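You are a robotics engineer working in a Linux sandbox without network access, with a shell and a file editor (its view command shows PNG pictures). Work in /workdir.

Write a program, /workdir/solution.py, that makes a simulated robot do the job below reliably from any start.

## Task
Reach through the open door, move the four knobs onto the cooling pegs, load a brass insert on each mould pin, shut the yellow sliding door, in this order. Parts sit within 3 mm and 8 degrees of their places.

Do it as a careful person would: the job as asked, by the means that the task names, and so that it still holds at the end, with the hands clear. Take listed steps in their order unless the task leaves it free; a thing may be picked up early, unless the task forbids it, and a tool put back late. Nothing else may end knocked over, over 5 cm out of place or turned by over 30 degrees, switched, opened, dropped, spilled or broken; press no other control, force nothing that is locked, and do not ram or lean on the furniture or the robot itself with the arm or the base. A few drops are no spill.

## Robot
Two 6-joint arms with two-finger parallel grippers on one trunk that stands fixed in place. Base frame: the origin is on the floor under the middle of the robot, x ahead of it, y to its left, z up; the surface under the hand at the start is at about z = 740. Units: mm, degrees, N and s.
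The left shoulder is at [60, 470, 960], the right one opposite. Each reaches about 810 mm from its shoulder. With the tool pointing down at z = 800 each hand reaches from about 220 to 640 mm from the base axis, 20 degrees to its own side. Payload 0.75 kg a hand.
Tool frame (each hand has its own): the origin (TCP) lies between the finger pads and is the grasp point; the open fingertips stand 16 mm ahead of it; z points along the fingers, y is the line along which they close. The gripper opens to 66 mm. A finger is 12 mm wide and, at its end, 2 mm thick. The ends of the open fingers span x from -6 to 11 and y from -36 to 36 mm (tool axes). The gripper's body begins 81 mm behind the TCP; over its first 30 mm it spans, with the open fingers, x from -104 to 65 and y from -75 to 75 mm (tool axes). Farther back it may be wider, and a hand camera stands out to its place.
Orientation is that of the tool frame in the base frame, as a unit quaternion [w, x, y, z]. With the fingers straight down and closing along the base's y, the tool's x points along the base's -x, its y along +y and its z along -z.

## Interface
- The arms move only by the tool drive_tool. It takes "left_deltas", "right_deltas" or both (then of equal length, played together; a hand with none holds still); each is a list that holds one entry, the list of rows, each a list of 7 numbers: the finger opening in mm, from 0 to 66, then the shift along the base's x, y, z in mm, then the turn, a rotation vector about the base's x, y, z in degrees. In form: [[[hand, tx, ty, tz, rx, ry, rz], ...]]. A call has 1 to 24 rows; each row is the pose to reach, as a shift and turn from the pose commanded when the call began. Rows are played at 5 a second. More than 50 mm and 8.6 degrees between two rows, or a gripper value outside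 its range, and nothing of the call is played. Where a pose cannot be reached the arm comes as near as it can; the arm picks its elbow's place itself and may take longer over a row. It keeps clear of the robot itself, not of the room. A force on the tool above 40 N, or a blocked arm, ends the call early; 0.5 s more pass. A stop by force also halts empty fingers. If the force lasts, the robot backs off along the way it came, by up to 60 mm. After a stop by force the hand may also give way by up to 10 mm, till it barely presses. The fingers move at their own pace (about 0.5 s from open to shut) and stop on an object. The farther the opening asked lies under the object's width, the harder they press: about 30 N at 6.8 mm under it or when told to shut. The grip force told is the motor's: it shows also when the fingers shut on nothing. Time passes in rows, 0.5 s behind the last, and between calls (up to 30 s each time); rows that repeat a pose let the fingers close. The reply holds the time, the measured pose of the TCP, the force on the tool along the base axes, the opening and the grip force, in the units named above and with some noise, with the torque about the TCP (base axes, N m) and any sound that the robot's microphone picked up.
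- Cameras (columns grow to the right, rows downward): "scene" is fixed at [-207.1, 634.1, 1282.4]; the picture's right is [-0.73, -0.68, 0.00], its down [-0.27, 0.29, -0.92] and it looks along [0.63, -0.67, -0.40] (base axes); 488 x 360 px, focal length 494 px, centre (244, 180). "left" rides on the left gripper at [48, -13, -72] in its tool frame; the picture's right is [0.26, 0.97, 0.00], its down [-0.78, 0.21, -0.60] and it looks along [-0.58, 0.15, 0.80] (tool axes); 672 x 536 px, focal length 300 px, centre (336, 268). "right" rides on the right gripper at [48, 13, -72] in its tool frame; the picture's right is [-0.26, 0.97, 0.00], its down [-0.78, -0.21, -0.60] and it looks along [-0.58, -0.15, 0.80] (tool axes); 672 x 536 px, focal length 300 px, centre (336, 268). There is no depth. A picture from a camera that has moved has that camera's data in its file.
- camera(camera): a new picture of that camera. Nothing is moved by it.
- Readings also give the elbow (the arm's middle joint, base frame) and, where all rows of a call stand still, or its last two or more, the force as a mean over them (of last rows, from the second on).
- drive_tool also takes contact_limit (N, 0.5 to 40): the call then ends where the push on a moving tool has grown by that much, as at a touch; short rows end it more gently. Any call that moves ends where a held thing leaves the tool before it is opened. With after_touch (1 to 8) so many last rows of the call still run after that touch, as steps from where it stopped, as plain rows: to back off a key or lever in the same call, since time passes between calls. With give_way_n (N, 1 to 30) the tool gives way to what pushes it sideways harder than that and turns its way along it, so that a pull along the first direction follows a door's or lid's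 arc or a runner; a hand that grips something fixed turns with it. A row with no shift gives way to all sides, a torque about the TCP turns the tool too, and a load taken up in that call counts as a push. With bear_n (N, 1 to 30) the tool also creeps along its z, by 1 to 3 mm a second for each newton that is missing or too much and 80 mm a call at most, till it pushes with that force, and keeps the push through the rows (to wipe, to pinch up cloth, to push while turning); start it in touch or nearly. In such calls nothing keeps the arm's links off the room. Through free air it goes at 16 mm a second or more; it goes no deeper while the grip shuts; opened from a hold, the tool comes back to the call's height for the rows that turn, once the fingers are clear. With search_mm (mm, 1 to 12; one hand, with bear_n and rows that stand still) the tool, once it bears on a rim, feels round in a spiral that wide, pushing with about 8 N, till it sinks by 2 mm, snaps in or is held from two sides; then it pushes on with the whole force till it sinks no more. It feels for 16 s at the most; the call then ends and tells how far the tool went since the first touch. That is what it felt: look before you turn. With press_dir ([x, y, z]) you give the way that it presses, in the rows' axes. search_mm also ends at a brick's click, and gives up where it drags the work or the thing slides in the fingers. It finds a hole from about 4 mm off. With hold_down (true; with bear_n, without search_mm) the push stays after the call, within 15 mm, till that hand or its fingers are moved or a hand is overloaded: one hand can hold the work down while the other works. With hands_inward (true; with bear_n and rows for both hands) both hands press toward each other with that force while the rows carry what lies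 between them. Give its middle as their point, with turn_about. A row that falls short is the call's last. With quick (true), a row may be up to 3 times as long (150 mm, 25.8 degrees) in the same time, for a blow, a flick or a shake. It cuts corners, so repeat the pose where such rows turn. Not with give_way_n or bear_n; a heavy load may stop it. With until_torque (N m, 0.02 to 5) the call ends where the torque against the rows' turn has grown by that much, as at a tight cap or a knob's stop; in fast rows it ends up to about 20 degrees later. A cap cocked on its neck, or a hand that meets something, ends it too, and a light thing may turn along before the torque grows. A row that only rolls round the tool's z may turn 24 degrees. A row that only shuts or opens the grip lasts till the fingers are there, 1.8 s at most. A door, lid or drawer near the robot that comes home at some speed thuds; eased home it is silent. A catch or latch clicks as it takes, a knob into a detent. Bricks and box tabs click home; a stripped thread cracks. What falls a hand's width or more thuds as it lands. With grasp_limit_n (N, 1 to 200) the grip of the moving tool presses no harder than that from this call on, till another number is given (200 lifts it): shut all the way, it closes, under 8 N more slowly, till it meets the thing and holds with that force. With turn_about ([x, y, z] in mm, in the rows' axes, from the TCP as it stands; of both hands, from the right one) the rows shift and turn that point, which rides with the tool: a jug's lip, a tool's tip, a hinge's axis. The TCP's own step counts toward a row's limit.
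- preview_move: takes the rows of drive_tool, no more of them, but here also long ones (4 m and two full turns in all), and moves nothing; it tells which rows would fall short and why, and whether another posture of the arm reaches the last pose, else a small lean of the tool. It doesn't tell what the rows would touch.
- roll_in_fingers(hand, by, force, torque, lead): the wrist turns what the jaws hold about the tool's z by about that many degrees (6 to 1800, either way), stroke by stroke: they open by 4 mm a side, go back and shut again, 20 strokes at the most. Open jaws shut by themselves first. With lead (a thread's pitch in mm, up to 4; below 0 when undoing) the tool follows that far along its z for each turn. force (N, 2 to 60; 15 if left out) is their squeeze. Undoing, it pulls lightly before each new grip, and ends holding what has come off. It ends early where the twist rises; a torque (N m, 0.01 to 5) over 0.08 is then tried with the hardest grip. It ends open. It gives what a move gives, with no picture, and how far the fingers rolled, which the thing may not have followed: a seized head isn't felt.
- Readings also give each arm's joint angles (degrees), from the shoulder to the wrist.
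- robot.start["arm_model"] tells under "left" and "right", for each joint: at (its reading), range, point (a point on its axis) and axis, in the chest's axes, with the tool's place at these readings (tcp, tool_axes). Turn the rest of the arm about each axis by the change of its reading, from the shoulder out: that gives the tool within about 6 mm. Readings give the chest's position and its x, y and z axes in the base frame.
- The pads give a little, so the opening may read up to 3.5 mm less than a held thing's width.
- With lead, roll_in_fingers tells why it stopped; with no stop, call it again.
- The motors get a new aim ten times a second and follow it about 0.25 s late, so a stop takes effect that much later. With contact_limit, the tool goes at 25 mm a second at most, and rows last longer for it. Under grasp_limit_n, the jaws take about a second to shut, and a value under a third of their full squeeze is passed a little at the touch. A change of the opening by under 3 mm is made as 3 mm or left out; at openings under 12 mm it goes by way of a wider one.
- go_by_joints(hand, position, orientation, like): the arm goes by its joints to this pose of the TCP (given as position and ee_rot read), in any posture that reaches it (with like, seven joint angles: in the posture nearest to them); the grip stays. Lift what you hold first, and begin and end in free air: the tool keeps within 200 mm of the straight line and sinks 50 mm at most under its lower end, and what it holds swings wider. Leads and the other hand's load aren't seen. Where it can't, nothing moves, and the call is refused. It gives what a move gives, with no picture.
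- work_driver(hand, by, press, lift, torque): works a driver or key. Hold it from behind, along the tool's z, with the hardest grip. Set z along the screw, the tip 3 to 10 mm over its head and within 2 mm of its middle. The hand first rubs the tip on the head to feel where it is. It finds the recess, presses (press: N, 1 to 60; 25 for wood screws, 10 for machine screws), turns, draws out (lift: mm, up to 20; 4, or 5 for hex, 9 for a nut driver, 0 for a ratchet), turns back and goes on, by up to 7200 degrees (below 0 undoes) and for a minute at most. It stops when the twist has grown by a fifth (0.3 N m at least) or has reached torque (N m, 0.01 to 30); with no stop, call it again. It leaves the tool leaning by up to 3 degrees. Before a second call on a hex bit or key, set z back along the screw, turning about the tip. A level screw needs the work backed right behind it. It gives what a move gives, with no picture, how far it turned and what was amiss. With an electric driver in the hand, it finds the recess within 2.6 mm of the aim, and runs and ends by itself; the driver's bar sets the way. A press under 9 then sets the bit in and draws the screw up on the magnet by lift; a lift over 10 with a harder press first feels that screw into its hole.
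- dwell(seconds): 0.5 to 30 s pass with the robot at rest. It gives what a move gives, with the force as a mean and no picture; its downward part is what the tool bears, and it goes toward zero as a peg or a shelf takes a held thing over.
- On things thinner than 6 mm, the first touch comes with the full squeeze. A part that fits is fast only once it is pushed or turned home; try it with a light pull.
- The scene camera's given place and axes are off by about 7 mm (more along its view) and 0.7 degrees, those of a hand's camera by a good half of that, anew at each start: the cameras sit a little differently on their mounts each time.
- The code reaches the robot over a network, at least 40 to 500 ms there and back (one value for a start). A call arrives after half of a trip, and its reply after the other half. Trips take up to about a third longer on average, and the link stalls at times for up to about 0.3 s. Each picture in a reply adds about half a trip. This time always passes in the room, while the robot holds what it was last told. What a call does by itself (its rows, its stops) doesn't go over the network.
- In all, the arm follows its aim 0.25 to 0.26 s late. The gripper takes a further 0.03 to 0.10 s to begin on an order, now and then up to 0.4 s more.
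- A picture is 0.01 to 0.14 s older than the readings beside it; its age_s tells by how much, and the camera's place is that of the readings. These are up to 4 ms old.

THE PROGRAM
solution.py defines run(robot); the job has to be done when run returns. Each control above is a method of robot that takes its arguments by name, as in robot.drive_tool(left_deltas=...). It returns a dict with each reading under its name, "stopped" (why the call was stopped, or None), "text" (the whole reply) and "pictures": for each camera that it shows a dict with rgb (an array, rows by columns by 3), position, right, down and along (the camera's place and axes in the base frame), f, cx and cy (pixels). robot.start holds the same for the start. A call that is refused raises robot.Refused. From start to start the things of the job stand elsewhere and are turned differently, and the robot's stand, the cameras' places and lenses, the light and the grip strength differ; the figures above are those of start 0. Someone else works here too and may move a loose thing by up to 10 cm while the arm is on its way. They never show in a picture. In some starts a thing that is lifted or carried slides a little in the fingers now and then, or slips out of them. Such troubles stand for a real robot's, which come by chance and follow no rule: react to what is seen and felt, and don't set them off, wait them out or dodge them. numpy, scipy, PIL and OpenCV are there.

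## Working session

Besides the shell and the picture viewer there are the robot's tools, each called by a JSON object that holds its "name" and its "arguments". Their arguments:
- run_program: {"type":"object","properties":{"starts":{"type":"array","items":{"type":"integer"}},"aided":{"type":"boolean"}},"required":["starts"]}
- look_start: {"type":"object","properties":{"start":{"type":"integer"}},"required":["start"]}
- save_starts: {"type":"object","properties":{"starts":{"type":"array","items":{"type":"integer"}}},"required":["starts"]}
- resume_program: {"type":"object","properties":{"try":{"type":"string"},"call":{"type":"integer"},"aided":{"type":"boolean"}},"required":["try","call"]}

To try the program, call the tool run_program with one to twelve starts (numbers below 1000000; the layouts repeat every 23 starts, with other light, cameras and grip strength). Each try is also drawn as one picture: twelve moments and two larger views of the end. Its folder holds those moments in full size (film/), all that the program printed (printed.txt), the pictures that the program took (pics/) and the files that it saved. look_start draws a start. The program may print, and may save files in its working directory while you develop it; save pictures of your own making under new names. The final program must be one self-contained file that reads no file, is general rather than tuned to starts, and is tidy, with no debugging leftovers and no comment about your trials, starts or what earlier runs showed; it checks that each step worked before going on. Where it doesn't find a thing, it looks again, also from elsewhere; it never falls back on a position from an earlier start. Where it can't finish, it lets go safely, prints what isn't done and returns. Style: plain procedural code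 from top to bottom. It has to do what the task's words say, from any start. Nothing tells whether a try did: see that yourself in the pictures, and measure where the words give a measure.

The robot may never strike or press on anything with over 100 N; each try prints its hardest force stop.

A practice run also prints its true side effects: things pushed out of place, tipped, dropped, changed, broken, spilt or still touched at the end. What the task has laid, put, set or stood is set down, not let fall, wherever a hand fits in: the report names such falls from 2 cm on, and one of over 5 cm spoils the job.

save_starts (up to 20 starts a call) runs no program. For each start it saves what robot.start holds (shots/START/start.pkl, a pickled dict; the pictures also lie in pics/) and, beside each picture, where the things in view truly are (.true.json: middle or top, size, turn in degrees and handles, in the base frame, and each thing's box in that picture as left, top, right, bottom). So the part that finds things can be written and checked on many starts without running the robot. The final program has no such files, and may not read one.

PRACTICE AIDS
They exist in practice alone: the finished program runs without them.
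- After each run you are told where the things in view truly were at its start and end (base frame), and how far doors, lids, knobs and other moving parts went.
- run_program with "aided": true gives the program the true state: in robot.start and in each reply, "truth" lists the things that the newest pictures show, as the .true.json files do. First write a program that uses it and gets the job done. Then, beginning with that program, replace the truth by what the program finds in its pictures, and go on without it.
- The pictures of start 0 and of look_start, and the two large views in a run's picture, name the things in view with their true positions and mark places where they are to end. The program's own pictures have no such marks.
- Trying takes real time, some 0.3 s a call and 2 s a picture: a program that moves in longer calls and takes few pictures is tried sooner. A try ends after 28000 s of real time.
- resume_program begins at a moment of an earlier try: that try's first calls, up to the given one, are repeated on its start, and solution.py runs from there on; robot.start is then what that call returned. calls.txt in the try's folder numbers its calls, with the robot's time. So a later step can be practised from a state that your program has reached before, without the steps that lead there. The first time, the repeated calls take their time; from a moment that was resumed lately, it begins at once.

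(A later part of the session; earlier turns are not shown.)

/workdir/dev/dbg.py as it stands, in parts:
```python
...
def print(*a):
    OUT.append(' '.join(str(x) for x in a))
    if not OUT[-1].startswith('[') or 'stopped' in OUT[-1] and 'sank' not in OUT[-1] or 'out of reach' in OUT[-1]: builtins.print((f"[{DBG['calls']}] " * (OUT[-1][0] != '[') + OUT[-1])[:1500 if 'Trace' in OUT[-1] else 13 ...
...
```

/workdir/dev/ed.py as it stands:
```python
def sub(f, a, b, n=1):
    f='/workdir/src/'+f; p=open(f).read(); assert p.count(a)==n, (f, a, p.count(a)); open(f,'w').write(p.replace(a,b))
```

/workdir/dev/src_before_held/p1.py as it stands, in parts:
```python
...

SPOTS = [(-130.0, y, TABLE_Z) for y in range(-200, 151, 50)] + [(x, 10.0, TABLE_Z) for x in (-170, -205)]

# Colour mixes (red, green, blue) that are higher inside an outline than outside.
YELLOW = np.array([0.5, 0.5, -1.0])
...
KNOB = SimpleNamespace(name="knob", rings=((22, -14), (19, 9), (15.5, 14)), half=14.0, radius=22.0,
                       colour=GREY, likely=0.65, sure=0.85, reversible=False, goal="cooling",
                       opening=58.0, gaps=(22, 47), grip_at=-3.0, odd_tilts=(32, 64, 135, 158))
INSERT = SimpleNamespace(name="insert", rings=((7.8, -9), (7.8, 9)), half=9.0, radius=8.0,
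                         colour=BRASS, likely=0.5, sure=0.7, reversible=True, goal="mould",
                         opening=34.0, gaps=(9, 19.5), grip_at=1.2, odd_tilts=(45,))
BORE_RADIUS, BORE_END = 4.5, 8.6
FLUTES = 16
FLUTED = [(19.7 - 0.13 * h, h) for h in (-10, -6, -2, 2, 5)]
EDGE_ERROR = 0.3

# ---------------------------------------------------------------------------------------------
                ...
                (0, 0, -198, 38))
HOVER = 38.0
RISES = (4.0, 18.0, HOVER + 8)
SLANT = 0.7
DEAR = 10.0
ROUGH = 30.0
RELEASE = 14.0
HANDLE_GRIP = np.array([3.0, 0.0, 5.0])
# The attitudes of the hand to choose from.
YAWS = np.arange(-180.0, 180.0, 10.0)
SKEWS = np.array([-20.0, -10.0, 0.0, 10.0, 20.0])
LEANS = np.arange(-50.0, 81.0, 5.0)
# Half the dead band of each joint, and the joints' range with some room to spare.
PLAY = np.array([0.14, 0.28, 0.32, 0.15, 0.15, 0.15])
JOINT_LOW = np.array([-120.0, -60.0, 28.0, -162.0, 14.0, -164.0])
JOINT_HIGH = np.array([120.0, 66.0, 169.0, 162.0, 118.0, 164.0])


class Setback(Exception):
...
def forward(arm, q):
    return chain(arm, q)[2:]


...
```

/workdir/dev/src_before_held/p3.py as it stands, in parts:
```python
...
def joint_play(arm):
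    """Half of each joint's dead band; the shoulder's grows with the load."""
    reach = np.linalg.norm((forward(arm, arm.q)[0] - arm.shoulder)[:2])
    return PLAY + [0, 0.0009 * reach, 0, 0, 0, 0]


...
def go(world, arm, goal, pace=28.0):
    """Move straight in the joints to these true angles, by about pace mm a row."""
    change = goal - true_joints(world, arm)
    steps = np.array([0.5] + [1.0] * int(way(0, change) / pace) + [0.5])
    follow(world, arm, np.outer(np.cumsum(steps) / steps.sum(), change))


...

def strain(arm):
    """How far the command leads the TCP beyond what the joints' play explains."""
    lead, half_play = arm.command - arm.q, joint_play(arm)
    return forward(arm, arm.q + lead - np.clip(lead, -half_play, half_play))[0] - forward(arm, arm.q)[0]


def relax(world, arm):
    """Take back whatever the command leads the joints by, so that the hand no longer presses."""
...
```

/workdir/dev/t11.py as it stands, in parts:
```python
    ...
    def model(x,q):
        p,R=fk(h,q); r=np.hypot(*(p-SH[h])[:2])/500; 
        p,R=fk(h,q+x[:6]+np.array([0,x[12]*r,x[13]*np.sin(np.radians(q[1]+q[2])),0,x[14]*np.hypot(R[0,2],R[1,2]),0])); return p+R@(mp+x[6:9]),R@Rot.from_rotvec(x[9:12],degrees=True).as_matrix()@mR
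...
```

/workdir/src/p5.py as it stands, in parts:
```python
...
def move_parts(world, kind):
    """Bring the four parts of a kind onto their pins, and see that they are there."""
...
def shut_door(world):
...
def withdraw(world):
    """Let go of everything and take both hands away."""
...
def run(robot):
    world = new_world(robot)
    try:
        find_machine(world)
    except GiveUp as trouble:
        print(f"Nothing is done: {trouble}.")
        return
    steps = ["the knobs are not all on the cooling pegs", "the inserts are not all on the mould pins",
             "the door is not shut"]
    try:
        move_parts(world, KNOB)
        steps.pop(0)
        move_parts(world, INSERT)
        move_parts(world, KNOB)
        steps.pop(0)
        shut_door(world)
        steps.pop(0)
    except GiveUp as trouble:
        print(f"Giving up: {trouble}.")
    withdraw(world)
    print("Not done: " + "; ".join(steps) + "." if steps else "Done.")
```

```bash
cd /workdir && cp -r src dev/src_before_tidy && cd dev && python3 - <<'E'
from ed import sub
strain='''def strain(arm):
    """How far the command leads the TCP beyond what the joints' play explains."""
    lead, half_play = arm.command - arm.q, joint_play(arm)
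    return forward(arm, arm.q + lead - np.clip(lead, -half_play, half_play))[0] - forward(arm, arm.q)[0]


'''
sub('p3.py', strain, '')
d=open('dbg.py').read(); open('dbg.py','w').write('\n\n'+strain+d)
sub('p1.py','''}

SPOTS = [''','''}
# Places on the table where a part can wait to be gripped anew.
SPOTS = [''')
sub('p1.py','''FLUTES = 16
FLUTED = [(19.7 - 0.13 * h, h) for h in (-10, -6, -2, 2, 5)]
EDGE_ERROR = 0.3
''','''# How many flutes a knob has, and rings round its wall that cross them.
FLUTES = 16
FLUTED = [(19.7 - 0.13 * h, h) for h in (-10, -6, -2, 2, 5)]
# How far an edge of the equipment may lie from its place in this model.
EDGE_ERROR = 0.3
''')
sub('p1.py','''HOVER = 38.0
RISES = (4.0, 18.0, HOVER + 8)
SLANT = 0.7
DEAR = 10.0
ROUGH = 30.0
RELEASE = 14.0
HANDLE_GRIP = np.array([3.0, 0.0, 5.0])
''','''HANDLE_GRIP = np.array([3.0, 0.0, 5.0])
# The height from which the hand comes down on a grip, those at which it needs room on the way, and
# how far it draws back for each mm of height in a tight place.
HOVER = 38.0
RISES = (4.0, 18.0, HOVER + 8)
SLANT = 0.7
# How much wider the fingers open to let go.
RELEASE = 14.0
# The cost above which a detour by a free spot is weighed, and that of not setting a part upright.
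DEAR, ROUGH = 10.0, 30.0
''')
sub('p5.py','''    steps = ["the knobs are not all on the cooling pegs", "the inserts are not all on the mould pins",
             "the door is not shut"]
    try:
        move_parts(world, KNOB)
        steps.pop(0)
        move_parts(world, INSERT)
        move_parts(world, KNOB)
        steps.pop(0)
        shut_door(world)
        steps.pop(0)
    except GiveUp as trouble:
        print(f"Giving up: {trouble}.")
    withdraw(world)
    print("Not done: " + "; ".join(steps) + "." if steps else "Done.")
''','''    steps = {"knob": "the knobs are not all on the cooling pegs",
             "insert": "the inserts are not all on the mould pins", "door": "the door is not shut"}
    done = set()
    try:
        # Before the door is shut, the knobs are looked at once more and put back if need be.
        for kind in (KNOB, INSERT, KNOB):
            done.discard(kind.name)
            move_parts(world, kind)
            done.add(kind.name)
        shut_door(world)
        done.add("door")
    except GiveUp as trouble:
        print(f"Giving up: {trouble}.")
    withdraw(world)
    undone = [text for step, text in steps.items() if step not in done]
    print("Not done: " + "; ".join(undone) + "." if undone else "Done.")
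''')
E
cd /workdir && cat src/p[0-9].py > solution.py && python3 -c "import solution" && diff dev/final_candidate_2.py solution.py | wc -l; awk 'length > 120' solution.py | wc -l; grep -c -E "truth|open\(|pickle" solution.py
```

```text
57
0
0
```

{"name": "run_program", "arguments": {"starts": [312,313,314,315,316,317,318,319,320,321,322,323], "aided": false}}

```text
start 312: the program ran to its end; ended at 625 s after 363 calls; force stops 0; side effects: none; picture: runs/042_start312/film.png
truly, at the start (base frame, mm): fluted knob middle [433.0, 33.0, 849.0], turned -90.0 degrees; brass insert middle [351.0, 301.0, 749.0], turned 162.0 degrees; fluted knob middle [459.0, -35.0, 849.0], turned -89.0 degrees; brass insert middle [277.0, 24.0, 749.0], turned -177.0 degrees; fluted knob middle [517.0, 33.0, 849.0], turned -90.0 degrees; brass insert middle [280.0, 304.0, 749.0], turned 149.0 degrees; fluted knob middle [517.0, -54.0, 849.0], turned -90.0 degrees; brass insert middle [321.0, 117.0, 749.0], turned 16.0 degrees; yellow sliding door middle [394.0, 373.0, 1003.0], slid to 395.0 (shut 0.0, open 395.0)
truly, at the end (base frame, mm): fluted knob middle [282.0, -95.0, 766.0], turned -109.0 degrees; brass insert middle [517.0, -54.0, 844.0], turned 104.0 degrees; fluted knob middle [282.0, -305.0, 766.0], turned -170.0 degrees; fluted knob middle [282.0, -165.0, 766.0], turned -141.0 degrees; fluted knob middle [282.0, -235.0, 766.0], turned 177.0 degrees; yellow sliding door middle [394.0, -22.0, 1003.0], slid to -0.0 (shut 0.0, open 395.0); leaflet middle [396.0, -501.0, 873.0], turned -103.0 degrees
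truly, parts that move: yellow sliding door slides from 0 (shut) to 395 (open) mm: 395 at the start, -0 to 395 on the way, -0 at the end
Setback: the knob has turned in the fingers.
Done.

start 313: the program ran to its end; ended at 711 s after 379 calls; force stops 0; side effects: none; picture: runs/042_start313/film.png
truly, at the start (base frame, mm): fluted knob middle [433.0, 83.0, 849.0], turned -90.0 degrees; brass insert middle [361.0, 145.0, 749.0], turned -174.0 degrees; fluted knob middle [433.0, -4.0, 849.0], turned -90.0 degrees; brass insert middle [368.0, 347.0, 749.0], turned -179.0 degrees; fluted knob middle [493.0, 74.0, 849.0], turned -96.0 degrees; brass insert middle [272.0, 79.0, 749.0], turned -38.0 degrees; fluted knob middle [517.0, -4.0, 849.0], turned -90.0 degrees; brass insert middle [331.0, 24.0, 749.0], turned 134.0 degrees; yellow sliding door middle [394.0, 423.0, 1003.0], slid to 395.0 (shut 0.0, open 395.0)
truly, at the end (base frame, mm): fluted knob middle [282.0, -45.0, 766.0], turned -99.0 degrees; brass insert middle [433.0, 84.0, 844.0], turned 162.0 degrees; fluted knob middle [282.0, -185.0, 766.0], turned -162.0 degrees; brass insert middle [517.0, -4.0, 844.0], turned 122.0 degrees; fluted knob middle [282.0, -115.0, 766.0], turned -143.0 degrees; brass insert middle [433.0, -3.0, 844.0], turned -167.0 degrees; fluted knob middle [282.0, -255.0, 766.0], turned -158.0 degrees; brass insert middle [517.0, 84.0, 844.0], turned 172.0 degrees; yellow sliding door middle [394.0, 28.0, 1003.0], slid to -0.0 (shut 0.0, open 395.0); leaflet middle [510.0, -425.0, 873.0], turned -87.0 degrees; sample cap middle [335.0, -740.0, 753.0], turned -90.0 degrees
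truly, parts that move: yellow sliding door slides from 0 (shut) to 395 (open) mm: 395 at the start, -0 to 395 on the way, -0 at the end
Setback: the insert slipped out of the fingers.
Done.

start 314: the program ran to its end; ended at 665 s after 391 calls; force stops 0; side effects: none; picture: runs/042_start314/film.png
truly, at the start (base frame, mm): fluted knob middle [455.0, 9.0, 849.0], turned -86.0 degrees; brass insert middle [325.0, 82.0, 749.0], turned 23.0 degrees; fluted knob middle [433.0, -54.0, 849.0], turned -90.0 degrees; brass insert middle [396.0, 2.0, 763.0], turned 56.0 degrees; fluted knob middle [517.0, 33.0, 849.0], turned -90.0 degrees; brass insert middle [320.0, 296.0, 749.0], turned -127.0 degrees; fluted knob middle [517.0, -54.0, 849.0], turned -90.0 degrees; brass insert middle [349.0, -78.0, 749.0], turned 84.0 degrees; yellow sliding door middle [394.0, 373.0, 1003.0], slid to 395.0 (shut 0.0, open 395.0); leaflet middle [493.0, -462.0, 873.0], turned -82.0 degrees
truly, at the end (base frame, mm): fluted knob middle [282.0, -95.0, 766.0], turned -106.0 degrees; brass insert middle [433.0, 34.0, 844.0], turned -6.0 degrees; fluted knob middle [282.0, -165.0, 766.0], turned -91.0 degrees; brass insert middle [517.0, -54.0, 844.0], turned 93.0 degrees; fluted knob middle [282.0, -235.0, 766.0], turned 133.0 degrees; brass insert middle [517.0, 34.0, 844.0], turned 174.0 degrees; fluted knob middle [282.0, -305.0, 766.0], turned -171.0 degrees; yellow sliding door middle [394.0, -22.0, 1003.0], slid to -0.0 (shut 0.0, open 395.0); leaflet middle [493.0, -462.0, 873.0], turned -82.0 degrees
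truly, parts that move: yellow sliding door slides from 0 (shut) to 395 (open) mm: 395 at the start, -0 to 395 on the way, -0 at the end
Done.

start 315: the program ran to its end; ended at 675 s after 347 calls; force stops 0; side effects: none; picture: runs/042_start315/film.png
truly, at the start (base frame, mm): fluted knob middle [456.0, -39.0, 849.0], turned -82.0 degrees; brass insert middle [264.0, -23.0, 749.0], turned -116.0 degrees; fluted knob middle [433.0, -104.0, 849.0], turned -90.0 degrees; brass insert middle [313.0, 257.0, 749.0], turned -23.0 degrees; fluted knob middle [517.0, -17.0, 849.0], turned -90.0 degrees; brass insert middle [367.0, 96.0, 749.0], turned 130.0 degrees; fluted knob middle [517.0, -104.0, 849.0], turned -90.0 degrees; brass insert middle [266.0, 260.0, 749.0], turned -12.0 degrees; yellow sliding door middle [394.0, 323.0, 1003.0], slid to 395.0 (shut 0.0, open 395.0)
truly, at the end (base frame, mm): fluted knob middle [282.0, -215.0, 766.0], turned -122.0 degrees; brass insert middle [517.0, -103.0, 844.0], turned -165.0 degrees; fluted knob middle [282.0, -145.0, 766.0], turned -80.0 degrees; fluted knob middle [282.0, -355.0, 766.0], turned -170.0 degrees; brass insert middle [517.0, -17.0, 844.0], turned 100.0 degrees; fluted knob middle [282.0, -285.0, 766.0], turned 180.0 degrees; yellow sliding door middle [394.0, -72.0, 1003.0], slid to -0.0 (shut 0.0, open 395.0); leaflet middle [617.0, -517.0, 873.0], turned -93.0 degrees
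truly, parts that move: yellow sliding door slides from 0 (shut) to 395 (open) mm: 395 at the start, -0 to 395 on the way, -0 at the end
Done.

start 316: the program ran to its end; ended at 1134 s after 516 calls; force stops 0; side effects: none; picture: runs/042_start316/film.png
truly, at the start (base frame, mm): fluted knob middle [458.0, 8.0, 849.0], turned -90.0 degrees; brass insert middle [398.0, 130.0, 763.0], turned -13.0 degrees; fluted knob middle [433.0, -54.0, 849.0], turned -90.0 degrees; fluted knob middle [517.0, 33.0, 849.0], turned -90.0 degrees; brass insert middle [301.0, -32.0, 747.0], turned -6.0 degrees; fluted knob middle [517.0, -54.0, 849.0], turned -90.0 degrees; brass insert middle [350.0, -60.0, 749.0], turned -87.0 degrees; yellow sliding door middle [394.0, 373.0, 1003.0], slid to 395.0 (shut 0.0, open 395.0); leaflet middle [526.0, -446.0, 873.0], turned -90.0 degrees
truly, at the end (base frame, mm): fluted knob middle [282.0, -95.0, 766.0], turned -99.0 degrees; fluted knob middle [282.0, -235.0, 766.0], turned -3.0 degrees; brass insert middle [517.0, -53.0, 844.0], turned -67.0 degrees; fluted knob middle [282.0, -165.0, 766.0], turned 174.0 degrees; fluted knob middle [282.0, -305.0, 766.0], turned -168.0 degrees; brass insert middle [433.0, -54.0, 844.0], turned -65.0 degrees; yellow sliding door middle [394.0, -22.0, 1003.0], slid to -0.0 (shut 0.0, open 395.0); leaflet middle [526.0, -446.0, 873.0], turned -90.0 degrees
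truly, parts that move: yellow sliding door slides from 0 (shut) to 395 (open) mm: 395 at the start, -0 to 395 on the way, -0 at the end
Setback: not all inserts were found.
Setback: the knob has turned in the fingers.
Done.

start 317: the program ran to its end; ended at 723 s after 382 calls; force stops 0; side effects: none; picture: runs/042_start317/film.png
truly, at the start (base frame, mm): fluted knob middle [453.0, 13.0, 849.0], turned -94.0 degrees; brass insert middle [343.0, 298.0, 749.0], turned -112.0 degrees; fluted knob middle [433.0, -54.0, 849.0], turned -90.0 degrees; brass insert middle [355.0, 153.0, 749.0], turned 61.0 degrees; fluted knob middle [517.0, 33.0, 849.0], turned -90.0 degrees; brass insert middle [394.0, 92.0, 763.0], turned -86.0 degrees; fluted knob middle [517.0, -54.0, 849.0], turned -90.0 degrees; brass insert middle [316.0, 80.0, 749.0], turned -105.0 degrees; yellow sliding door middle [394.0, 373.0, 1003.0], slid to 395.0 (shut 0.0, open 395.0)
truly, at the end (base frame, mm): fluted knob middle [282.0, -95.0, 766.0], turned -114.0 degrees; fluted knob middle [282.0, -305.0, 766.0], turned -151.0 degrees; fluted knob middle [282.0, -165.0, 766.0], turned -133.0 degrees; fluted knob middle [282.0, -235.0, 766.0], turned 178.0 degrees; brass insert middle [517.0, -54.0, 844.0], turned -84.0 degrees; yellow sliding door middle [394.0, -22.0, 1003.0], slid to -0.0 (shut 0.0, open 395.0); leaflet middle [499.0, -493.0, 873.0], turned -79.0 degrees
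truly, parts that move: yellow sliding door slides from 0 (shut) to 395 (open) mm: 395 at the start, -0 to 395 on the way, -0 at the end
Setback: the knob lies otherwise than it seemed.
Done.

start 318: the program ran to its end; ended at 664 s after 367 calls; force stops 0; side effects: none; picture: runs/042_start318/film.png
truly, at the start (base frame, mm): fluted knob middle [439.0, 59.0, 849.0], turned -93.0 degrees; brass insert middle [311.0, 199.0, 749.0], turned -159.0 degrees; fluted knob middle [433.0, -4.0, 849.0], turned -90.0 degrees; brass insert middle [293.0, 290.0, 761.0], turned -151.0 degrees; fluted knob middle [517.0, 83.0, 849.0], turned -90.0 degrees; brass insert middle [336.0, -35.0, 749.0], turned -112.0 degrees; fluted knob middle [517.0, -4.0, 849.0], turned -90.0 degrees; brass insert middle [321.0, 18.0, 749.0], turned 92.0 degrees; yellow sliding door middle [394.0, 423.0, 1003.0], slid to 395.0 (shut 0.0, open 395.0); leaflet middle [395.0, -432.0, 873.0], turned -101.0 degrees
truly, at the end (base frame, mm): fluted knob middle [282.0, -45.0, 766.0], turned -122.0 degrees; fluted knob middle [282.0, -185.0, 766.0], turned -161.0 degrees; brass insert middle [517.0, -3.0, 844.0], turned 103.0 degrees; fluted knob middle [282.0, -115.0, 766.0], turned -131.0 degrees; brass insert middle [433.0, -4.0, 844.0], turned -105.0 degrees; fluted knob middle [282.0, -255.0, 766.0], turned -160.0 degrees; brass insert middle [517.0, 84.0, 844.0], turned 152.0 degrees; yellow sliding door middle [394.0, 28.0, 1003.0], slid to -0.0 (shut 0.0, open 395.0); leaflet middle [395.0, -432.0, 873.0], turned -101.0 degrees; sample cap middle [335.0, -740.0, 753.0], turned -90.0 degrees
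truly, parts that move: yellow sliding door slides from 0 (shut) to 395 (open) mm: 395 at the start, -0 to 395 on the way, -0 at the end
Done.

start 319: the program ran to its end; ended at 683 s after 420 calls; force stops 0; side effects: none; picture: runs/042_start319/film.png
truly, at the start (base frame, mm): fluted knob middle [509.0, -72.0, 849.0], turned -83.0 degrees; brass insert middle [410.0, 149.0, 749.0], turned 167.0 degrees; fluted knob middle [483.0, -154.0, 849.0], turned -90.0 degrees; brass insert middle [333.0, 20.0, 761.0], turned -138.0 degrees; fluted knob middle [567.0, -67.0, 849.0], turned -90.0 degrees; brass insert middle [292.0, 203.0, 749.0], turned 127.0 degrees; fluted knob middle [567.0, -154.0, 849.0], turned -90.0 degrees; brass insert middle [447.0, 25.0, 763.0], turned -63.0 degrees; yellow sliding door middle [444.0, 273.0, 1003.0], slid to 395.0 (shut 0.0, open 395.0)
truly, at the end (base frame, mm): fluted knob middle [332.0, -335.0, 766.0], turned -179.0 degrees; brass insert middle [483.0, -67.0, 844.0], turned 156.0 degrees; fluted knob middle [332.0, -195.0, 766.0], turned -141.0 degrees; brass insert middle [567.0, -154.0, 844.0], turned -171.0 degrees; fluted knob middle [332.0, -405.0, 766.0], turned -166.0 degrees; brass insert middle [567.0, -67.0, 844.0], turned 78.0 degrees; fluted knob middle [332.0, -265.0, 766.0], turned -10.0 degrees; brass insert middle [483.0, -154.0, 844.0], turned -134.0 degrees; yellow sliding door middle [444.0, -122.0, 1003.0], slid to -0.0 (shut 0.0, open 395.0)
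truly, parts that move: yellow sliding door slides from 0 (shut) to 395 (open) mm: 395 at the start, -0 to 395 on the way, -0 at the end
Done.

start 320: the program ran to its end; ended at 1096 s after 553 calls; force stops 0; side effects: none; picture: runs/042_start320/film.png
truly, at the start (base frame, mm): fluted knob middle [452.0, 15.0, 849.0], turned -89.0 degrees; brass insert middle [284.0, 321.0, 749.0], turned 73.0 degrees; fluted knob middle [433.0, -54.0, 849.0], turned -90.0 degrees; fluted knob middle [517.0, 33.0, 849.0], turned -90.0 degrees; brass insert middle [330.0, 296.0, 749.0], turned 18.0 degrees; fluted knob middle [517.0, -54.0, 849.0], turned -90.0 degrees; brass insert middle [357.0, -76.0, 749.0], turned 84.0 degrees; yellow sliding door middle [394.0, 373.0, 1003.0], slid to 395.0 (shut 0.0, open 395.0); leaflet middle [435.0, -473.0, 873.0], turned -98.0 degrees
truly, at the end (base frame, mm): brass insert middle [517.0, -54.0, 844.0], turned 14.0 degrees; fluted knob middle [282.0, -95.0, 766.0], turned -130.0 degrees; fluted knob middle [282.0, -305.0, 766.0], turned -150.0 degrees; yellow sliding door middle [394.0, -22.0, 1003.0], slid to -0.0 (shut 0.0, open 395.0); leaflet middle [435.0, -473.0, 873.0], turned -98.0 degrees
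truly, parts that move: yellow sliding door slides from 0 (shut) to 395 (open) mm: 395 at the start, -0 to 395 on the way, -0 at the end
Setback: not all inserts were found.
Setback: the knob does not show where it was.
Setback: not all inserts were found.
Done.

start 321: the program ran to its end; ended at 738 s after 389 calls; force stops 0; side effects: none; picture: runs/042_start321/film.png
truly, at the start (base frame, mm): fluted knob middle [455.0, 110.0, 849.0], turned -78.0 degrees; brass insert middle [354.0, 375.0, 749.0], turned 13.0 degrees; fluted knob middle [433.0, 46.0, 849.0], turned -90.0 degrees; brass insert middle [387.0, 187.0, 763.0], turned -45.0 degrees; fluted knob middle [517.0, 133.0, 849.0], turned -90.0 degrees; brass insert middle [276.0, 409.0, 749.0], turned -69.0 degrees; fluted knob middle [517.0, 46.0, 849.0], turned -90.0 degrees; brass insert middle [394.0, 78.0, 763.0], turned -52.0 degrees; yellow sliding door middle [394.0, 473.0, 1003.0], slid to 395.0 (shut 0.0, open 395.0)
truly, at the end (base frame, mm): fluted knob middle [282.0, 5.0, 766.0], turned -91.0 degrees; brass insert middle [517.0, 46.0, 844.0], turned 7.0 degrees; fluted knob middle [282.0, -205.0, 766.0], turned -170.0 degrees; brass insert middle [517.0, 134.0, 844.0], turned -84.0 degrees; fluted knob middle [282.0, -65.0, 766.0], turned -120.0 degrees; brass insert middle [433.0, 47.0, 844.0], turned 20.0 degrees; fluted knob middle [282.0, -135.0, 766.0], turned -120.0 degrees; yellow sliding door middle [394.0, 78.0, 1003.0], slid to -0.0 (shut 0.0, open 395.0); leaflet middle [496.0, -392.0, 873.0], turned -78.0 degrees; sample cap middle [335.0, -690.0, 753.0], turned -90.0 degrees
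truly, parts that move: yellow sliding door slides from 0 (shut) to 395 (open) mm: 395 at the start, -0 to 395 on the way, -0 at the end
Setback: the knob does not show where it was.
Setback: the fingers do not get round the part.
Setback: the insert lies otherwise than it seemed.
Done.

start 322: the program ran to its end; ended at 875 s after 453 calls; force stops 0; side effects: none; picture: runs/042_start322/film.png
truly, at the start (base frame, mm): fluted knob middle [456.0, 11.0, 849.0], turned -88.0 degrees; brass insert middle [387.0, 54.0, 763.0], turned 32.0 degrees; fluted knob middle [433.0, -54.0, 849.0], turned -90.0 degrees; brass insert middle [278.0, 313.0, 749.0], turned 17.0 degrees; fluted knob middle [517.0, 33.0, 849.0], turned -90.0 degrees; brass insert middle [363.0, 145.0, 747.0], turned -91.0 degrees; fluted knob middle [517.0, -54.0, 849.0], turned -90.0 degrees; brass insert middle [268.0, -87.0, 761.0], turned -102.0 degrees; yellow sliding door middle [394.0, 373.0, 1003.0], slid to 395.0 (shut 0.0, open 395.0); leaflet middle [496.0, -494.0, 873.0], turned -96.0 degrees
truly, at the end (base frame, mm): fluted knob middle [282.0, -95.0, 766.0], turned -98.0 degrees; fluted knob middle [282.0, -235.0, 766.0], turned 178.0 degrees; fluted knob middle [282.0, -165.0, 766.0], turned -150.0 degrees; brass insert middle [433.0, -53.0, 844.0], turned 13.0 degrees; fluted knob middle [282.0, -305.0, 766.0], turned -171.0 degrees; brass insert middle [517.0, -54.0, 844.0], turned -98.0 degrees; yellow sliding door middle [394.0, -22.0, 1003.0], slid to -0.0 (shut 0.0, open 395.0); leaflet middle [496.0, -494.0, 873.0], turned -96.0 degrees
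truly, parts that move: yellow sliding door slides from 0 (shut) to 395 (open) mm: 395 at the start, -0 to 395 on the way, -0 at the end
Setback: the insert does not show where it was.
Done.

start 323: the program ran to its end; ended at 807 s after 461 calls; force stops 0; side effects: none; picture: runs/042_start323/film.png
truly, at the start (base frame, mm): fluted knob middle [433.0, 133.0, 849.0], turned -90.0 degrees; brass insert middle [319.0, 289.0, 749.0], turned 60.0 degrees; fluted knob middle [439.0, 72.0, 849.0], turned -88.0 degrees; brass insert middle [282.0, 216.0, 761.0], turned -149.0 degrees; fluted knob middle [517.0, 133.0, 849.0], turned -90.0 degrees; brass insert middle [350.0, 374.0, 749.0], turned 70.0 degrees; fluted knob middle [517.0, 46.0, 849.0], turned -90.0 degrees; brass insert middle [271.0, 307.0, 761.0], turned 175.0 degrees; yellow sliding door middle [394.0, 473.0, 1003.0], slid to 395.0 (shut 0.0, open 395.0); leaflet middle [531.0, -367.0, 873.0], turned -79.0 degrees
truly, at the end (base frame, mm): fluted knob middle [282.0, 5.0, 766.0], turned -108.0 degrees; brass insert middle [517.0, 133.0, 844.0], turned 35.0 degrees; fluted knob middle [282.0, -205.0, 766.0], turned -169.0 degrees; fluted knob middle [282.0, -65.0, 766.0], turned -120.0 degrees; brass insert middle [517.0, 46.0, 844.0], turned 64.0 degrees; fluted knob middle [282.0, -135.0, 766.0], turned -76.0 degrees; brass insert middle [433.0, 47.0, 844.0], turned 64.0 degrees; yellow sliding door middle [394.0, 78.0, 1003.0], slid to -0.0 (shut 0.0, open 395.0); leaflet middle [531.0, -367.0, 873.0], turned -79.0 degrees; sample cap middle [335.0, -690.0, 753.0], turned -90.0 degrees
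truly, parts that move: yellow sliding door slides from 0 (shut) to 395 (open) mm: 395 at the start, -0 to 395 on the way, -0 at the end
Setback: the knob has turned in the fingers.
Setback: the knob does not show where it was.
Setback: the insert slipped out of the fingers.
Done.
```

{"name": "run_program", "arguments": {"starts": [324,325,326,327,328,329,330,331,332,333,334,335], "aided": false}}

```text
start 324: the program ran to its end; ended at 673 s after 366 calls; force stops 0; side effects: none; picture: runs/043_start324/film.png
truly, at the start (base frame, mm): fluted knob middle [433.0, 84.0, 849.0], turned -90.0 degrees; brass insert middle [315.0, 331.0, 749.0], turned 151.0 degrees; fluted knob middle [433.0, -3.0, 849.0], turned -90.0 degrees; brass insert middle [368.0, 327.0, 749.0], turned -56.0 degrees; fluted knob middle [517.0, 84.0, 849.0], turned -90.0 degrees; brass insert middle [394.0, 126.0, 763.0], turned -15.0 degrees; fluted knob middle [497.0, 20.0, 849.0], turned -93.0 degrees; brass insert middle [358.0, 244.0, 747.0], turned 89.0 degrees; yellow sliding door middle [394.0, 423.0, 1003.0], slid to 395.0 (shut 0.0, open 395.0)
truly, at the end (base frame, mm): fluted knob middle [282.0, -45.0, 766.0], turned -110.0 degrees; brass insert middle [433.0, -3.0, 844.0], turned 62.0 degrees; fluted knob middle [282.0, -254.0, 766.0], turned -171.0 degrees; brass insert middle [517.0, 84.0, 844.0], turned -79.0 degrees; fluted knob middle [282.0, -115.0, 766.0], turned -138.0 degrees; brass insert middle [433.0, 83.0, 844.0], turned -69.0 degrees; fluted knob middle [282.0, -185.0, 766.0], turned -143.0 degrees; brass insert middle [517.0, -3.0, 844.0], turned -131.0 degrees; yellow sliding door middle [394.0, 28.0, 1003.0], slid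 to -0.0 (shut 0.0, open 395.0); leaflet middle [588.0, -421.0, 873.0], turned -106.0 degrees; sample cap middle [335.0, -740.0, 753.0], turned -90.0 degrees
truly, parts that move: yellow sliding door slides from 0 (shut) to 395 (open) mm: 395 at the start, -0 to 395 on the way, -0 at the end
Done.

start 325: the program ran to its end; ended at 679 s after 345 calls; force stops 0; side effects: none; picture: runs/043_start325/film.png
truly, at the start (base frame, mm): fluted knob middle [446.0, -89.0, 849.0], turned -95.0 degrees; brass insert middle [374.0, 75.0, 749.0], turned 127.0 degrees; fluted knob middle [433.0, -154.0, 849.0], turned -90.0 degrees; brass insert middle [276.0, -130.0, 749.0], turned -120.0 degrees; fluted knob middle [517.0, -67.0, 849.0], turned -90.0 degrees; brass insert middle [326.0, 4.0, 749.0], turned -116.0 degrees; fluted knob middle [517.0, -154.0, 849.0], turned -90.0 degrees; brass insert middle [327.0, 87.0, 749.0], turned 121.0 degrees; yellow sliding door middle [394.0, 273.0, 1003.0], slid to 395.0 (shut 0.0, open 395.0)
truly, at the end (base frame, mm): fluted knob middle [282.0, -195.0, 766.0], turned -115.0 degrees; brass insert middle [433.0, -66.0, 844.0], turned 85.0 degrees; fluted knob middle [282.0, -265.0, 766.0], turned -90.0 degrees; brass insert middle [433.0, -154.0, 844.0], turned -163.0 degrees; fluted knob middle [282.0, -405.0, 766.0], turned -162.0 degrees; brass insert middle [517.0, -154.0, 844.0], turned -124.0 degrees; fluted knob middle [282.0, -335.0, 766.0], turned 180.0 degrees; brass insert middle [517.0, -66.0, 844.0], turned 34.0 degrees; yellow sliding door middle [394.0, -122.0, 1003.0], slid to -0.0 (shut 0.0, open 395.0); leaflet middle [494.0, -571.0, 873.0], turned -83.0 degrees
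truly, parts that move: yellow sliding door slides from 0 (shut) to 395 (open) mm: 395 at the start, -0 to 395 on the way, -0 at the end
Done.

start 326: the program ran to its end; ended at 705 s after 350 calls; force stops 0; side effects: none; picture: runs/043_start326/film.png
truly, at the start (base frame, mm): fluted knob middle [509.0, -71.0, 849.0], turned -94.0 degrees; brass insert middle [406.0, 36.0, 749.0], turned 45.0 degrees; fluted knob middle [483.0, -154.0, 849.0], turned -90.0 degrees; brass insert middle [388.0, -146.0, 749.0], turned 57.0 degrees; fluted knob middle [567.0, -67.0, 849.0], turned -90.0 degrees; brass insert middle [308.0, 83.0, 761.0], turned -49.0 degrees; fluted knob middle [567.0, -154.0, 849.0], turned -90.0 degrees; brass insert middle [305.0, 216.0, 749.0], turned -94.0 degrees; yellow sliding door middle [444.0, 273.0, 1003.0], slid to 395.0 (shut 0.0, open 395.0)
truly, at the end (base frame, mm): fluted knob middle [332.0, -335.0, 766.0], turned 176.0 degrees; brass insert middle [567.0, -67.0, 844.0], turned 57.0 degrees; fluted knob middle [332.0, -195.0, 766.0], turned -90.0 degrees; brass insert middle [483.0, -154.0, 844.0], turned 59.0 degrees; fluted knob middle [332.0, -405.0, 766.0], turned -180.0 degrees; brass insert middle [567.0, -154.0, 844.0], turned -70.0 degrees; fluted knob middle [332.0, -265.0, 766.0], turned -11.0 degrees; brass insert middle [483.0, -67.0, 844.0], turned 158.0 degrees; yellow sliding door middle [444.0, -122.0, 1003.0], slid to -0.0 (shut 0.0, open 395.0); leaflet middle [582.0, -578.0, 873.0], turned -101.0 degrees
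truly, parts that move: yellow sliding door slides from 0 (shut) to 395 (open) mm: 395 at the start, -0 to 395 on the way, -0 at the end
Done.

start 327: the program ran to its end; ended at 981 s after 476 calls; force stops 0; side effects: none; picture: runs/043_start327/film.png
truly, at the start (base frame, mm): fluted knob middle [483.0, -67.0, 849.0], turned -90.0 degrees; brass insert middle [310.0, 208.0, 749.0], turned -126.0 degrees; fluted knob middle [483.0, -154.0, 849.0], turned -90.0 degrees; brass insert middle [325.0, -71.0, 749.0], turned 147.0 degrees; fluted knob middle [549.0, -85.0, 849.0], turned -101.0 degrees; brass insert middle [363.0, -13.0, 747.0], turned -90.0 degrees; fluted knob middle [567.0, -154.0, 849.0], turned -90.0 degrees; yellow sliding door middle [444.0, 273.0, 1003.0], slid to 395.0 (shut 0.0, open 395.0)
truly, at the end (base frame, mm): fluted knob middle [332.0, -335.0, 766.0], turned 160.0 degrees; fluted knob middle [332.0, -195.0, 766.0], turned -121.0 degrees; brass insert middle [567.0, -154.0, 844.0], turned 87.0 degrees; fluted knob middle [332.0, -405.0, 766.0], turned 178.0 degrees; fluted knob middle [332.0, -265.0, 766.0], turned -160.0 degrees; brass insert middle [567.0, -66.0, 844.0], turned 116.0 degrees; yellow sliding door middle [444.0, -122.0, 1003.0], slid to -0.0 (shut 0.0, open 395.0); leaflet middle [577.0, -575.0, 873.0], turned -89.0 degrees
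truly, parts that move: yellow sliding door slides from 0 (shut) to 395 (open) mm: 395 at the start, -0 to 395 on the way, -0 at the end
Setback: not all inserts were found.
Done.

start 328: the program ran to its end; ended at 708 s after 377 calls; force stops 0; side effects: none; picture: runs/043_start328/film.png
truly, at the start (base frame, mm): fluted knob middle [458.0, 14.0, 849.0], turned -97.0 degrees; brass insert middle [355.0, 304.0, 749.0], turned 125.0 degrees; fluted knob middle [433.0, -54.0, 849.0], turned -90.0 degrees; brass insert middle [327.0, 183.0, 749.0], turned 99.0 degrees; fluted knob middle [517.0, 33.0, 849.0], turned -90.0 degrees; brass insert middle [348.0, 149.0, 749.0], turned 170.0 degrees; fluted knob middle [517.0, -54.0, 849.0], turned -90.0 degrees; brass insert middle [346.0, 59.0, 749.0], turned -19.0 degrees; yellow sliding door middle [394.0, 373.0, 1003.0], slid to 395.0 (shut 0.0, open 395.0); leaflet middle [477.0, -488.0, 873.0], turned -101.0 degrees
truly, at the end (base frame, mm): fluted knob middle [282.0, -95.0, 766.0], turned -117.0 degrees; brass insert middle [517.0, -53.0, 844.0], turned 64.0 degrees; fluted knob middle [282.0, -235.0, 766.0], turned 179.0 degrees; brass insert middle [517.0, 34.0, 844.0], turned 37.0 degrees; fluted knob middle [282.0, -165.0, 766.0], turned -151.0 degrees; fluted knob middle [282.0, -305.0, 766.0], turned -171.0 degrees; yellow sliding door middle [394.0, -22.0, 1003.0], slid to -0.0 (shut 0.0, open 395.0); leaflet middle [477.0, -488.0, 873.0], turned -101.0 degrees
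truly, parts that move: yellow sliding door slides from 0 (shut) to 395 (open) mm: 395 at the start, -0 to 395 on the way, -0 at the end
Setback: the insert does not show where it was.
Done.

start 329: the program ran to its end; ended at 1794 s after 803 calls; force stops 0; side effects: none; picture: runs/043_start329/film.png
truly, at the start (base frame, mm): fluted knob middle [451.0, -43.0, 849.0], turned -88.0 degrees; brass insert middle [324.0, 37.0, 749.0], turned 90.0 degrees; fluted knob middle [433.0, -104.0, 849.0], turned -90.0 degrees; fluted knob middle [517.0, -17.0, 849.0], turned -90.0 degrees; brass insert middle [392.0, 111.0, 763.0], turned -8.0 degrees; fluted knob middle [517.0, -104.0, 849.0], turned -90.0 degrees; brass insert middle [340.0, -134.0, 749.0], turned 50.0 degrees; yellow sliding door middle [394.0, 323.0, 1003.0], slid to 395.0 (shut 0.0, open 395.0)
truly, at the end (base frame, mm): fluted knob middle [282.0, -215.0, 766.0], turned 162.0 degrees; brass insert middle [517.0, -103.0, 844.0], turned 91.0 degrees; fluted knob middle [282.0, -145.0, 766.0], turned -72.0 degrees; brass insert middle [517.0, -16.0, 844.0], turned -100.0 degrees; fluted knob middle [282.0, -355.0, 766.0], turned -171.0 degrees; brass insert middle [433.0, -16.0, 844.0], turned -39.0 degrees; fluted knob middle [282.0, -285.0, 766.0], turned 159.0 degrees; brass insert middle [433.0, -104.0, 844.0], turned 49.0 degrees; yellow sliding door middle [394.0, -72.0, 1003.0], slid to -0.0 (shut 0.0, open 395.0); leaflet middle [485.0, -544.0, 873.0], turned -92.0 degrees
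truly, parts that move: yellow sliding door slides from 0 (shut) to 395 (open) mm: 395 at the start, -0 to 395 on the way, -0 at the end
Setback: not all inserts were found.
Setback: not all inserts were found.
Setback: not all inserts were found.
Setback: the insert does not show where it was.
Setback: not all inserts were found.
Setback: not all inserts were found.
Done.

start 330: the program ran to its end; ended at 777 s after 356 calls; force stops 0; side effects: none; picture: runs/043_start330/film.png
truly, at the start (base frame, mm): brass insert middle [316.0, 250.0, 749.0], turned -131.0 degrees; fluted knob middle [433.0, -54.0, 849.0], turned -90.0 degrees; brass insert middle [359.0, 152.0, 749.0], turned 37.0 degrees; fluted knob middle [517.0, 33.0, 849.0], turned -90.0 degrees; brass insert middle [335.0, 55.0, 749.0], turned 81.0 degrees; fluted knob middle [517.0, -54.0, 849.0], turned -90.0 degrees; brass insert middle [355.0, 91.0, 749.0], turned 82.0 degrees; yellow sliding door middle [394.0, 373.0, 1003.0], slid to 395.0 (shut 0.0, open 395.0); leaflet middle [434.0, -506.0, 873.0], turned -97.0 degrees
truly, at the end (base frame, mm): fluted knob middle [282.0, -235.0, 766.0], turned -180.0 degrees; brass insert middle [517.0, -54.0, 844.0], turned 50.0 degrees; fluted knob middle [282.0, -305.0, 766.0], turned -170.0 degrees; yellow sliding door middle [394.0, -22.0, 1003.0], slid to -0.0 (shut 0.0, open 395.0); leaflet middle [434.0, -506.0, 873.0], turned -97.0 degrees
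truly, parts that move: yellow sliding door slides from 0 (shut) to 395 (open) mm: 395 at the start, -0 to 395 on the way, -0 at the end
Done.

start 331: the program ran to its end; ended at 820 s after 399 calls; force stops 0; side effects: none; picture: runs/043_start331/film.png
truly, at the start (base frame, mm): fluted knob middle [455.0, 20.0, 849.0], turned -94.0 degrees; brass insert middle [338.0, -73.0, 749.0], turned 47.0 degrees; fluted knob middle [433.0, -54.0, 849.0], turned -90.0 degrees; brass insert middle [261.0, 317.0, 749.0], turned -81.0 degrees; fluted knob middle [517.0, 33.0, 849.0], turned -90.0 degrees; brass insert middle [375.0, -23.0, 749.0], turned -56.0 degrees; fluted knob middle [517.0, -54.0, 849.0], turned -90.0 degrees; brass insert middle [394.0, -120.0, 763.0], turned -116.0 degrees; yellow sliding door middle [394.0, 373.0, 1003.0], slid to 395.0 (shut 0.0, open 395.0)
truly, at the end (base frame, mm): fluted knob middle [282.0, -95.0, 766.0], turned -103.0 degrees; fluted knob middle [282.0, -235.0, 766.0], turned 179.0 degrees; brass insert middle [517.0, 34.0, 844.0], turned 51.0 degrees; fluted knob middle [282.0, -165.0, 766.0], turned 93.0 degrees; brass insert middle [517.0, -54.0, 844.0], turned -57.0 degrees; fluted knob middle [282.0, -305.0, 766.0], turned -171.0 degrees; yellow sliding door middle [394.0, -22.0, 1003.0], slid to -0.0 (shut 0.0, open 395.0); leaflet middle [559.0, -486.0, 873.0], turned -77.0 degrees
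truly, parts that move: yellow sliding door slides from 0 (shut) to 395 (open) mm: 395 at the start, 0 to 395 on the way, -0 at the end
Setback: the knob slipped out of the fingers.
Setback: the knob lies otherwise than it seemed.
Done.

start 332: the program ran to its end; ended at 1007 s after 527 calls; force stops 0; side effects: none; picture: runs/043_start332/film.png
truly, at the start (base frame, mm): fluted knob middle [433.0, -17.0, 849.0], turned -90.0 degrees; fluted knob middle [433.0, -104.0, 849.0], turned -90.0 degrees; fluted knob middle [517.0, -17.0, 849.0], turned -90.0 degrees; brass insert middle [341.0, -119.0, 749.0], turned -131.0 degrees; fluted knob middle [495.0, -78.0, 849.0], turned -97.0 degrees; brass insert middle [281.0, -63.0, 749.0], turned -117.0 degrees; yellow sliding door middle [394.0, 323.0, 1003.0], slid to 395.0 (shut 0.0, open 395.0); leaflet middle [541.0, -524.0, 873.0], turned -76.0 degrees
truly, at the end (base frame, mm): fluted knob middle [282.0, -145.0, 766.0], turned -157.0 degrees; brass insert middle [517.0, -16.0, 844.0], turned 90.0 degrees; fluted knob middle [282.0, -215.0, 766.0], turned -64.0 degrees; fluted knob middle [282.0, -355.0, 766.0], turned -160.0 degrees; fluted knob middle [282.0, -285.0, 766.0], turned 130.0 degrees; yellow sliding door middle [394.0, -72.0, 1003.0], slid to -0.0 (shut 0.0, open 395.0); leaflet middle [541.0, -524.0, 873.0], turned -76.0 degrees
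truly, parts that move: yellow sliding door slides from 0 (shut) to 395 (open) mm: 395 at the start, -0 to 395 on the way, -0 at the end
Setback: not all inserts were found.
Done.

start 333: the program ran to its end; ended at 626 s after 359 calls; force stops 0; side effects: none; picture: runs/043_start333/film.png
truly, at the start (base frame, mm): fluted knob middle [433.0, 134.0, 849.0], turned -90.0 degrees; brass insert middle [340.0, 396.0, 749.0], turned 155.0 degrees; fluted knob middle [449.0, 67.0, 849.0], turned -83.0 degrees; brass insert middle [324.0, 37.0, 749.0], turned -91.0 degrees; fluted knob middle [517.0, 134.0, 849.0], turned -90.0 degrees; brass insert middle [366.0, 243.0, 749.0], turned 150.0 degrees; fluted knob middle [517.0, 47.0, 849.0], turned -90.0 degrees; brass insert middle [261.0, 417.0, 749.0], turned -17.0 degrees; yellow sliding door middle [394.0, 473.0, 1003.0], slid to 395.0 (shut 0.0, open 395.0)
truly, at the end (base frame, mm): fluted knob middle [282.0, 5.0, 766.0], turned -151.0 degrees; brass insert middle [433.0, 47.0, 844.0], turned 155.0 degrees; fluted knob middle [282.0, -205.0, 766.0], turned -145.0 degrees; fluted knob middle [282.0, -65.0, 766.0], turned -119.0 degrees; brass insert middle [517.0, 47.0, 844.0], turned 94.0 degrees; fluted knob middle [282.0, -135.0, 766.0], turned -109.0 degrees; brass insert middle [517.0, 134.0, 844.0], turned 144.0 degrees; yellow sliding door middle [394.0, 78.0, 1003.0], slid to -0.0 (shut 0.0, open 395.0); leaflet middle [540.0, -381.0, 873.0], turned -83.0 degrees; sample cap middle [335.0, -690.0, 753.0], turned -90.0 degrees
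truly, parts that move: yellow sliding door slides from 0 (shut) to 395 (open) mm: 395 at the start, -0 to 395 on the way, -0 at the end
Setback: the knob slipped out of the fingers.
Done.

start 334: the program ran to its end; ended at 605 s after 333 calls; force stops 0; side effects: none; picture: runs/043_start334/film.png
truly, at the start (base frame, mm): fluted knob middle [433.0, 33.0, 849.0], turned -90.0 degrees; brass insert middle [350.0, 40.0, 749.0], turned -42.0 degrees; fluted knob middle [433.0, -54.0, 849.0], turned -90.0 degrees; brass insert middle [352.0, 160.0, 747.0], turned 90.0 degrees; fluted knob middle [493.0, 13.0, 849.0], turned -86.0 degrees; brass insert middle [287.0, -34.0, 749.0], turned -139.0 degrees; fluted knob middle [517.0, -54.0, 849.0], turned -90.0 degrees; brass insert middle [322.0, 100.0, 749.0], turned -77.0 degrees; yellow sliding door middle [394.0, 373.0, 1003.0], slid to 395.0 (shut 0.0, open 395.0); leaflet middle [488.0, -478.0, 873.0], turned -88.0 degrees
truly, at the end (base frame, mm): fluted knob middle [282.0, -95.0, 766.0], turned -108.0 degrees; brass insert middle [517.0, -53.0, 844.0], turned -30.0 degrees; fluted knob middle [282.0, -165.0, 766.0], turned -151.0 degrees; fluted knob middle [282.0, -305.0, 766.0], turned 170.0 degrees; fluted knob middle [282.0, -235.0, 766.0], turned 180.0 degrees; yellow sliding door middle [394.0, -22.0, 1003.0], slid to -0.0 (shut 0.0, open 395.0); leaflet middle [488.0, -478.0, 873.0], turned -88.0 degrees
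truly, parts that move: yellow sliding door slides from 0 (shut) to 395 (open) mm: 395 at the start, -0 to 395 on the way, -0 at the end
Done.

start 335: the program ran to its end; ended at 705 s after 357 calls; force stops 1, the hardest at 40 N; side effects: none; picture: runs/043_start335/film.png
truly, at the start (base frame, mm): fluted knob middle [433.0, 33.0, 849.0], turned -90.0 degrees; brass insert middle [351.0, 301.0, 749.0], turned 162.0 degrees; fluted knob middle [459.0, -35.0, 849.0], turned -89.0 degrees; brass insert middle [277.0, 24.0, 749.0], turned -177.0 degrees; fluted knob middle [517.0, 33.0, 849.0], turned -90.0 degrees; brass insert middle [280.0, 304.0, 749.0], turned 149.0 degrees; fluted knob middle [517.0, -54.0, 849.0], turned -90.0 degrees; brass insert middle [321.0, 117.0, 749.0], turned 16.0 degrees; yellow sliding door middle [394.0, 373.0, 1003.0], slid to 395.0 (shut 0.0, open 395.0); leaflet middle [396.0, -501.0, 873.0], turned -103.0 degrees
truly, at the end (base frame, mm): fluted knob middle [282.0, -95.0, 766.0], turned -109.0 degrees; fluted knob middle [282.0, -305.0, 766.0], turned 179.0 degrees; fluted knob middle [282.0, -165.0, 766.0], turned -140.0 degrees; fluted knob middle [282.0, -235.0, 766.0], turned -140.0 degrees; brass insert middle [517.0, -53.0, 844.0], turned 1.0 degrees; yellow sliding door middle [394.0, -22.0, 1003.0], slid to -0.0 (shut 0.0, open 395.0); leaflet middle [396.0, -501.0, 873.0], turned -103.0 degrees
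truly, parts that move: yellow sliding door slides from 0 (shut) to 395 (open) mm: 395 at the start, -0 to 395 on the way, -0 at the end
Done.
```

```bash
cd /workdir && python3 dev/mouldpics.py 42 312:475:-10 314:475:-10 315:475:-60 316:475:-10 317:475:-10 318:475:40 320:475:-10 321:475:90 322:475:-10 323:475:90 && cp pics/mould.png pics/mould42.png; python3 dev/mouldpics.py 43 327:525:-110 328:475:-10 330:475:-10 331:475:-10 332:475:-60 333:475:90 334:475:-10 335:475:-10; grep -n -i -E "stop|force|thud|click|leant" runs/043_start335/calls.txt | head -20 | cut -c1-250; head -5 runs/043_start335/calls.txt | cut -c1-200; cat runs/043_start335/printed.txt
```

```text
1 1.3 s drive_tool
2 3.9 s drive_tool
3 6.1 s drive_tool
4 8.7 s drive_tool
5 8.9 s camera
Done.
```

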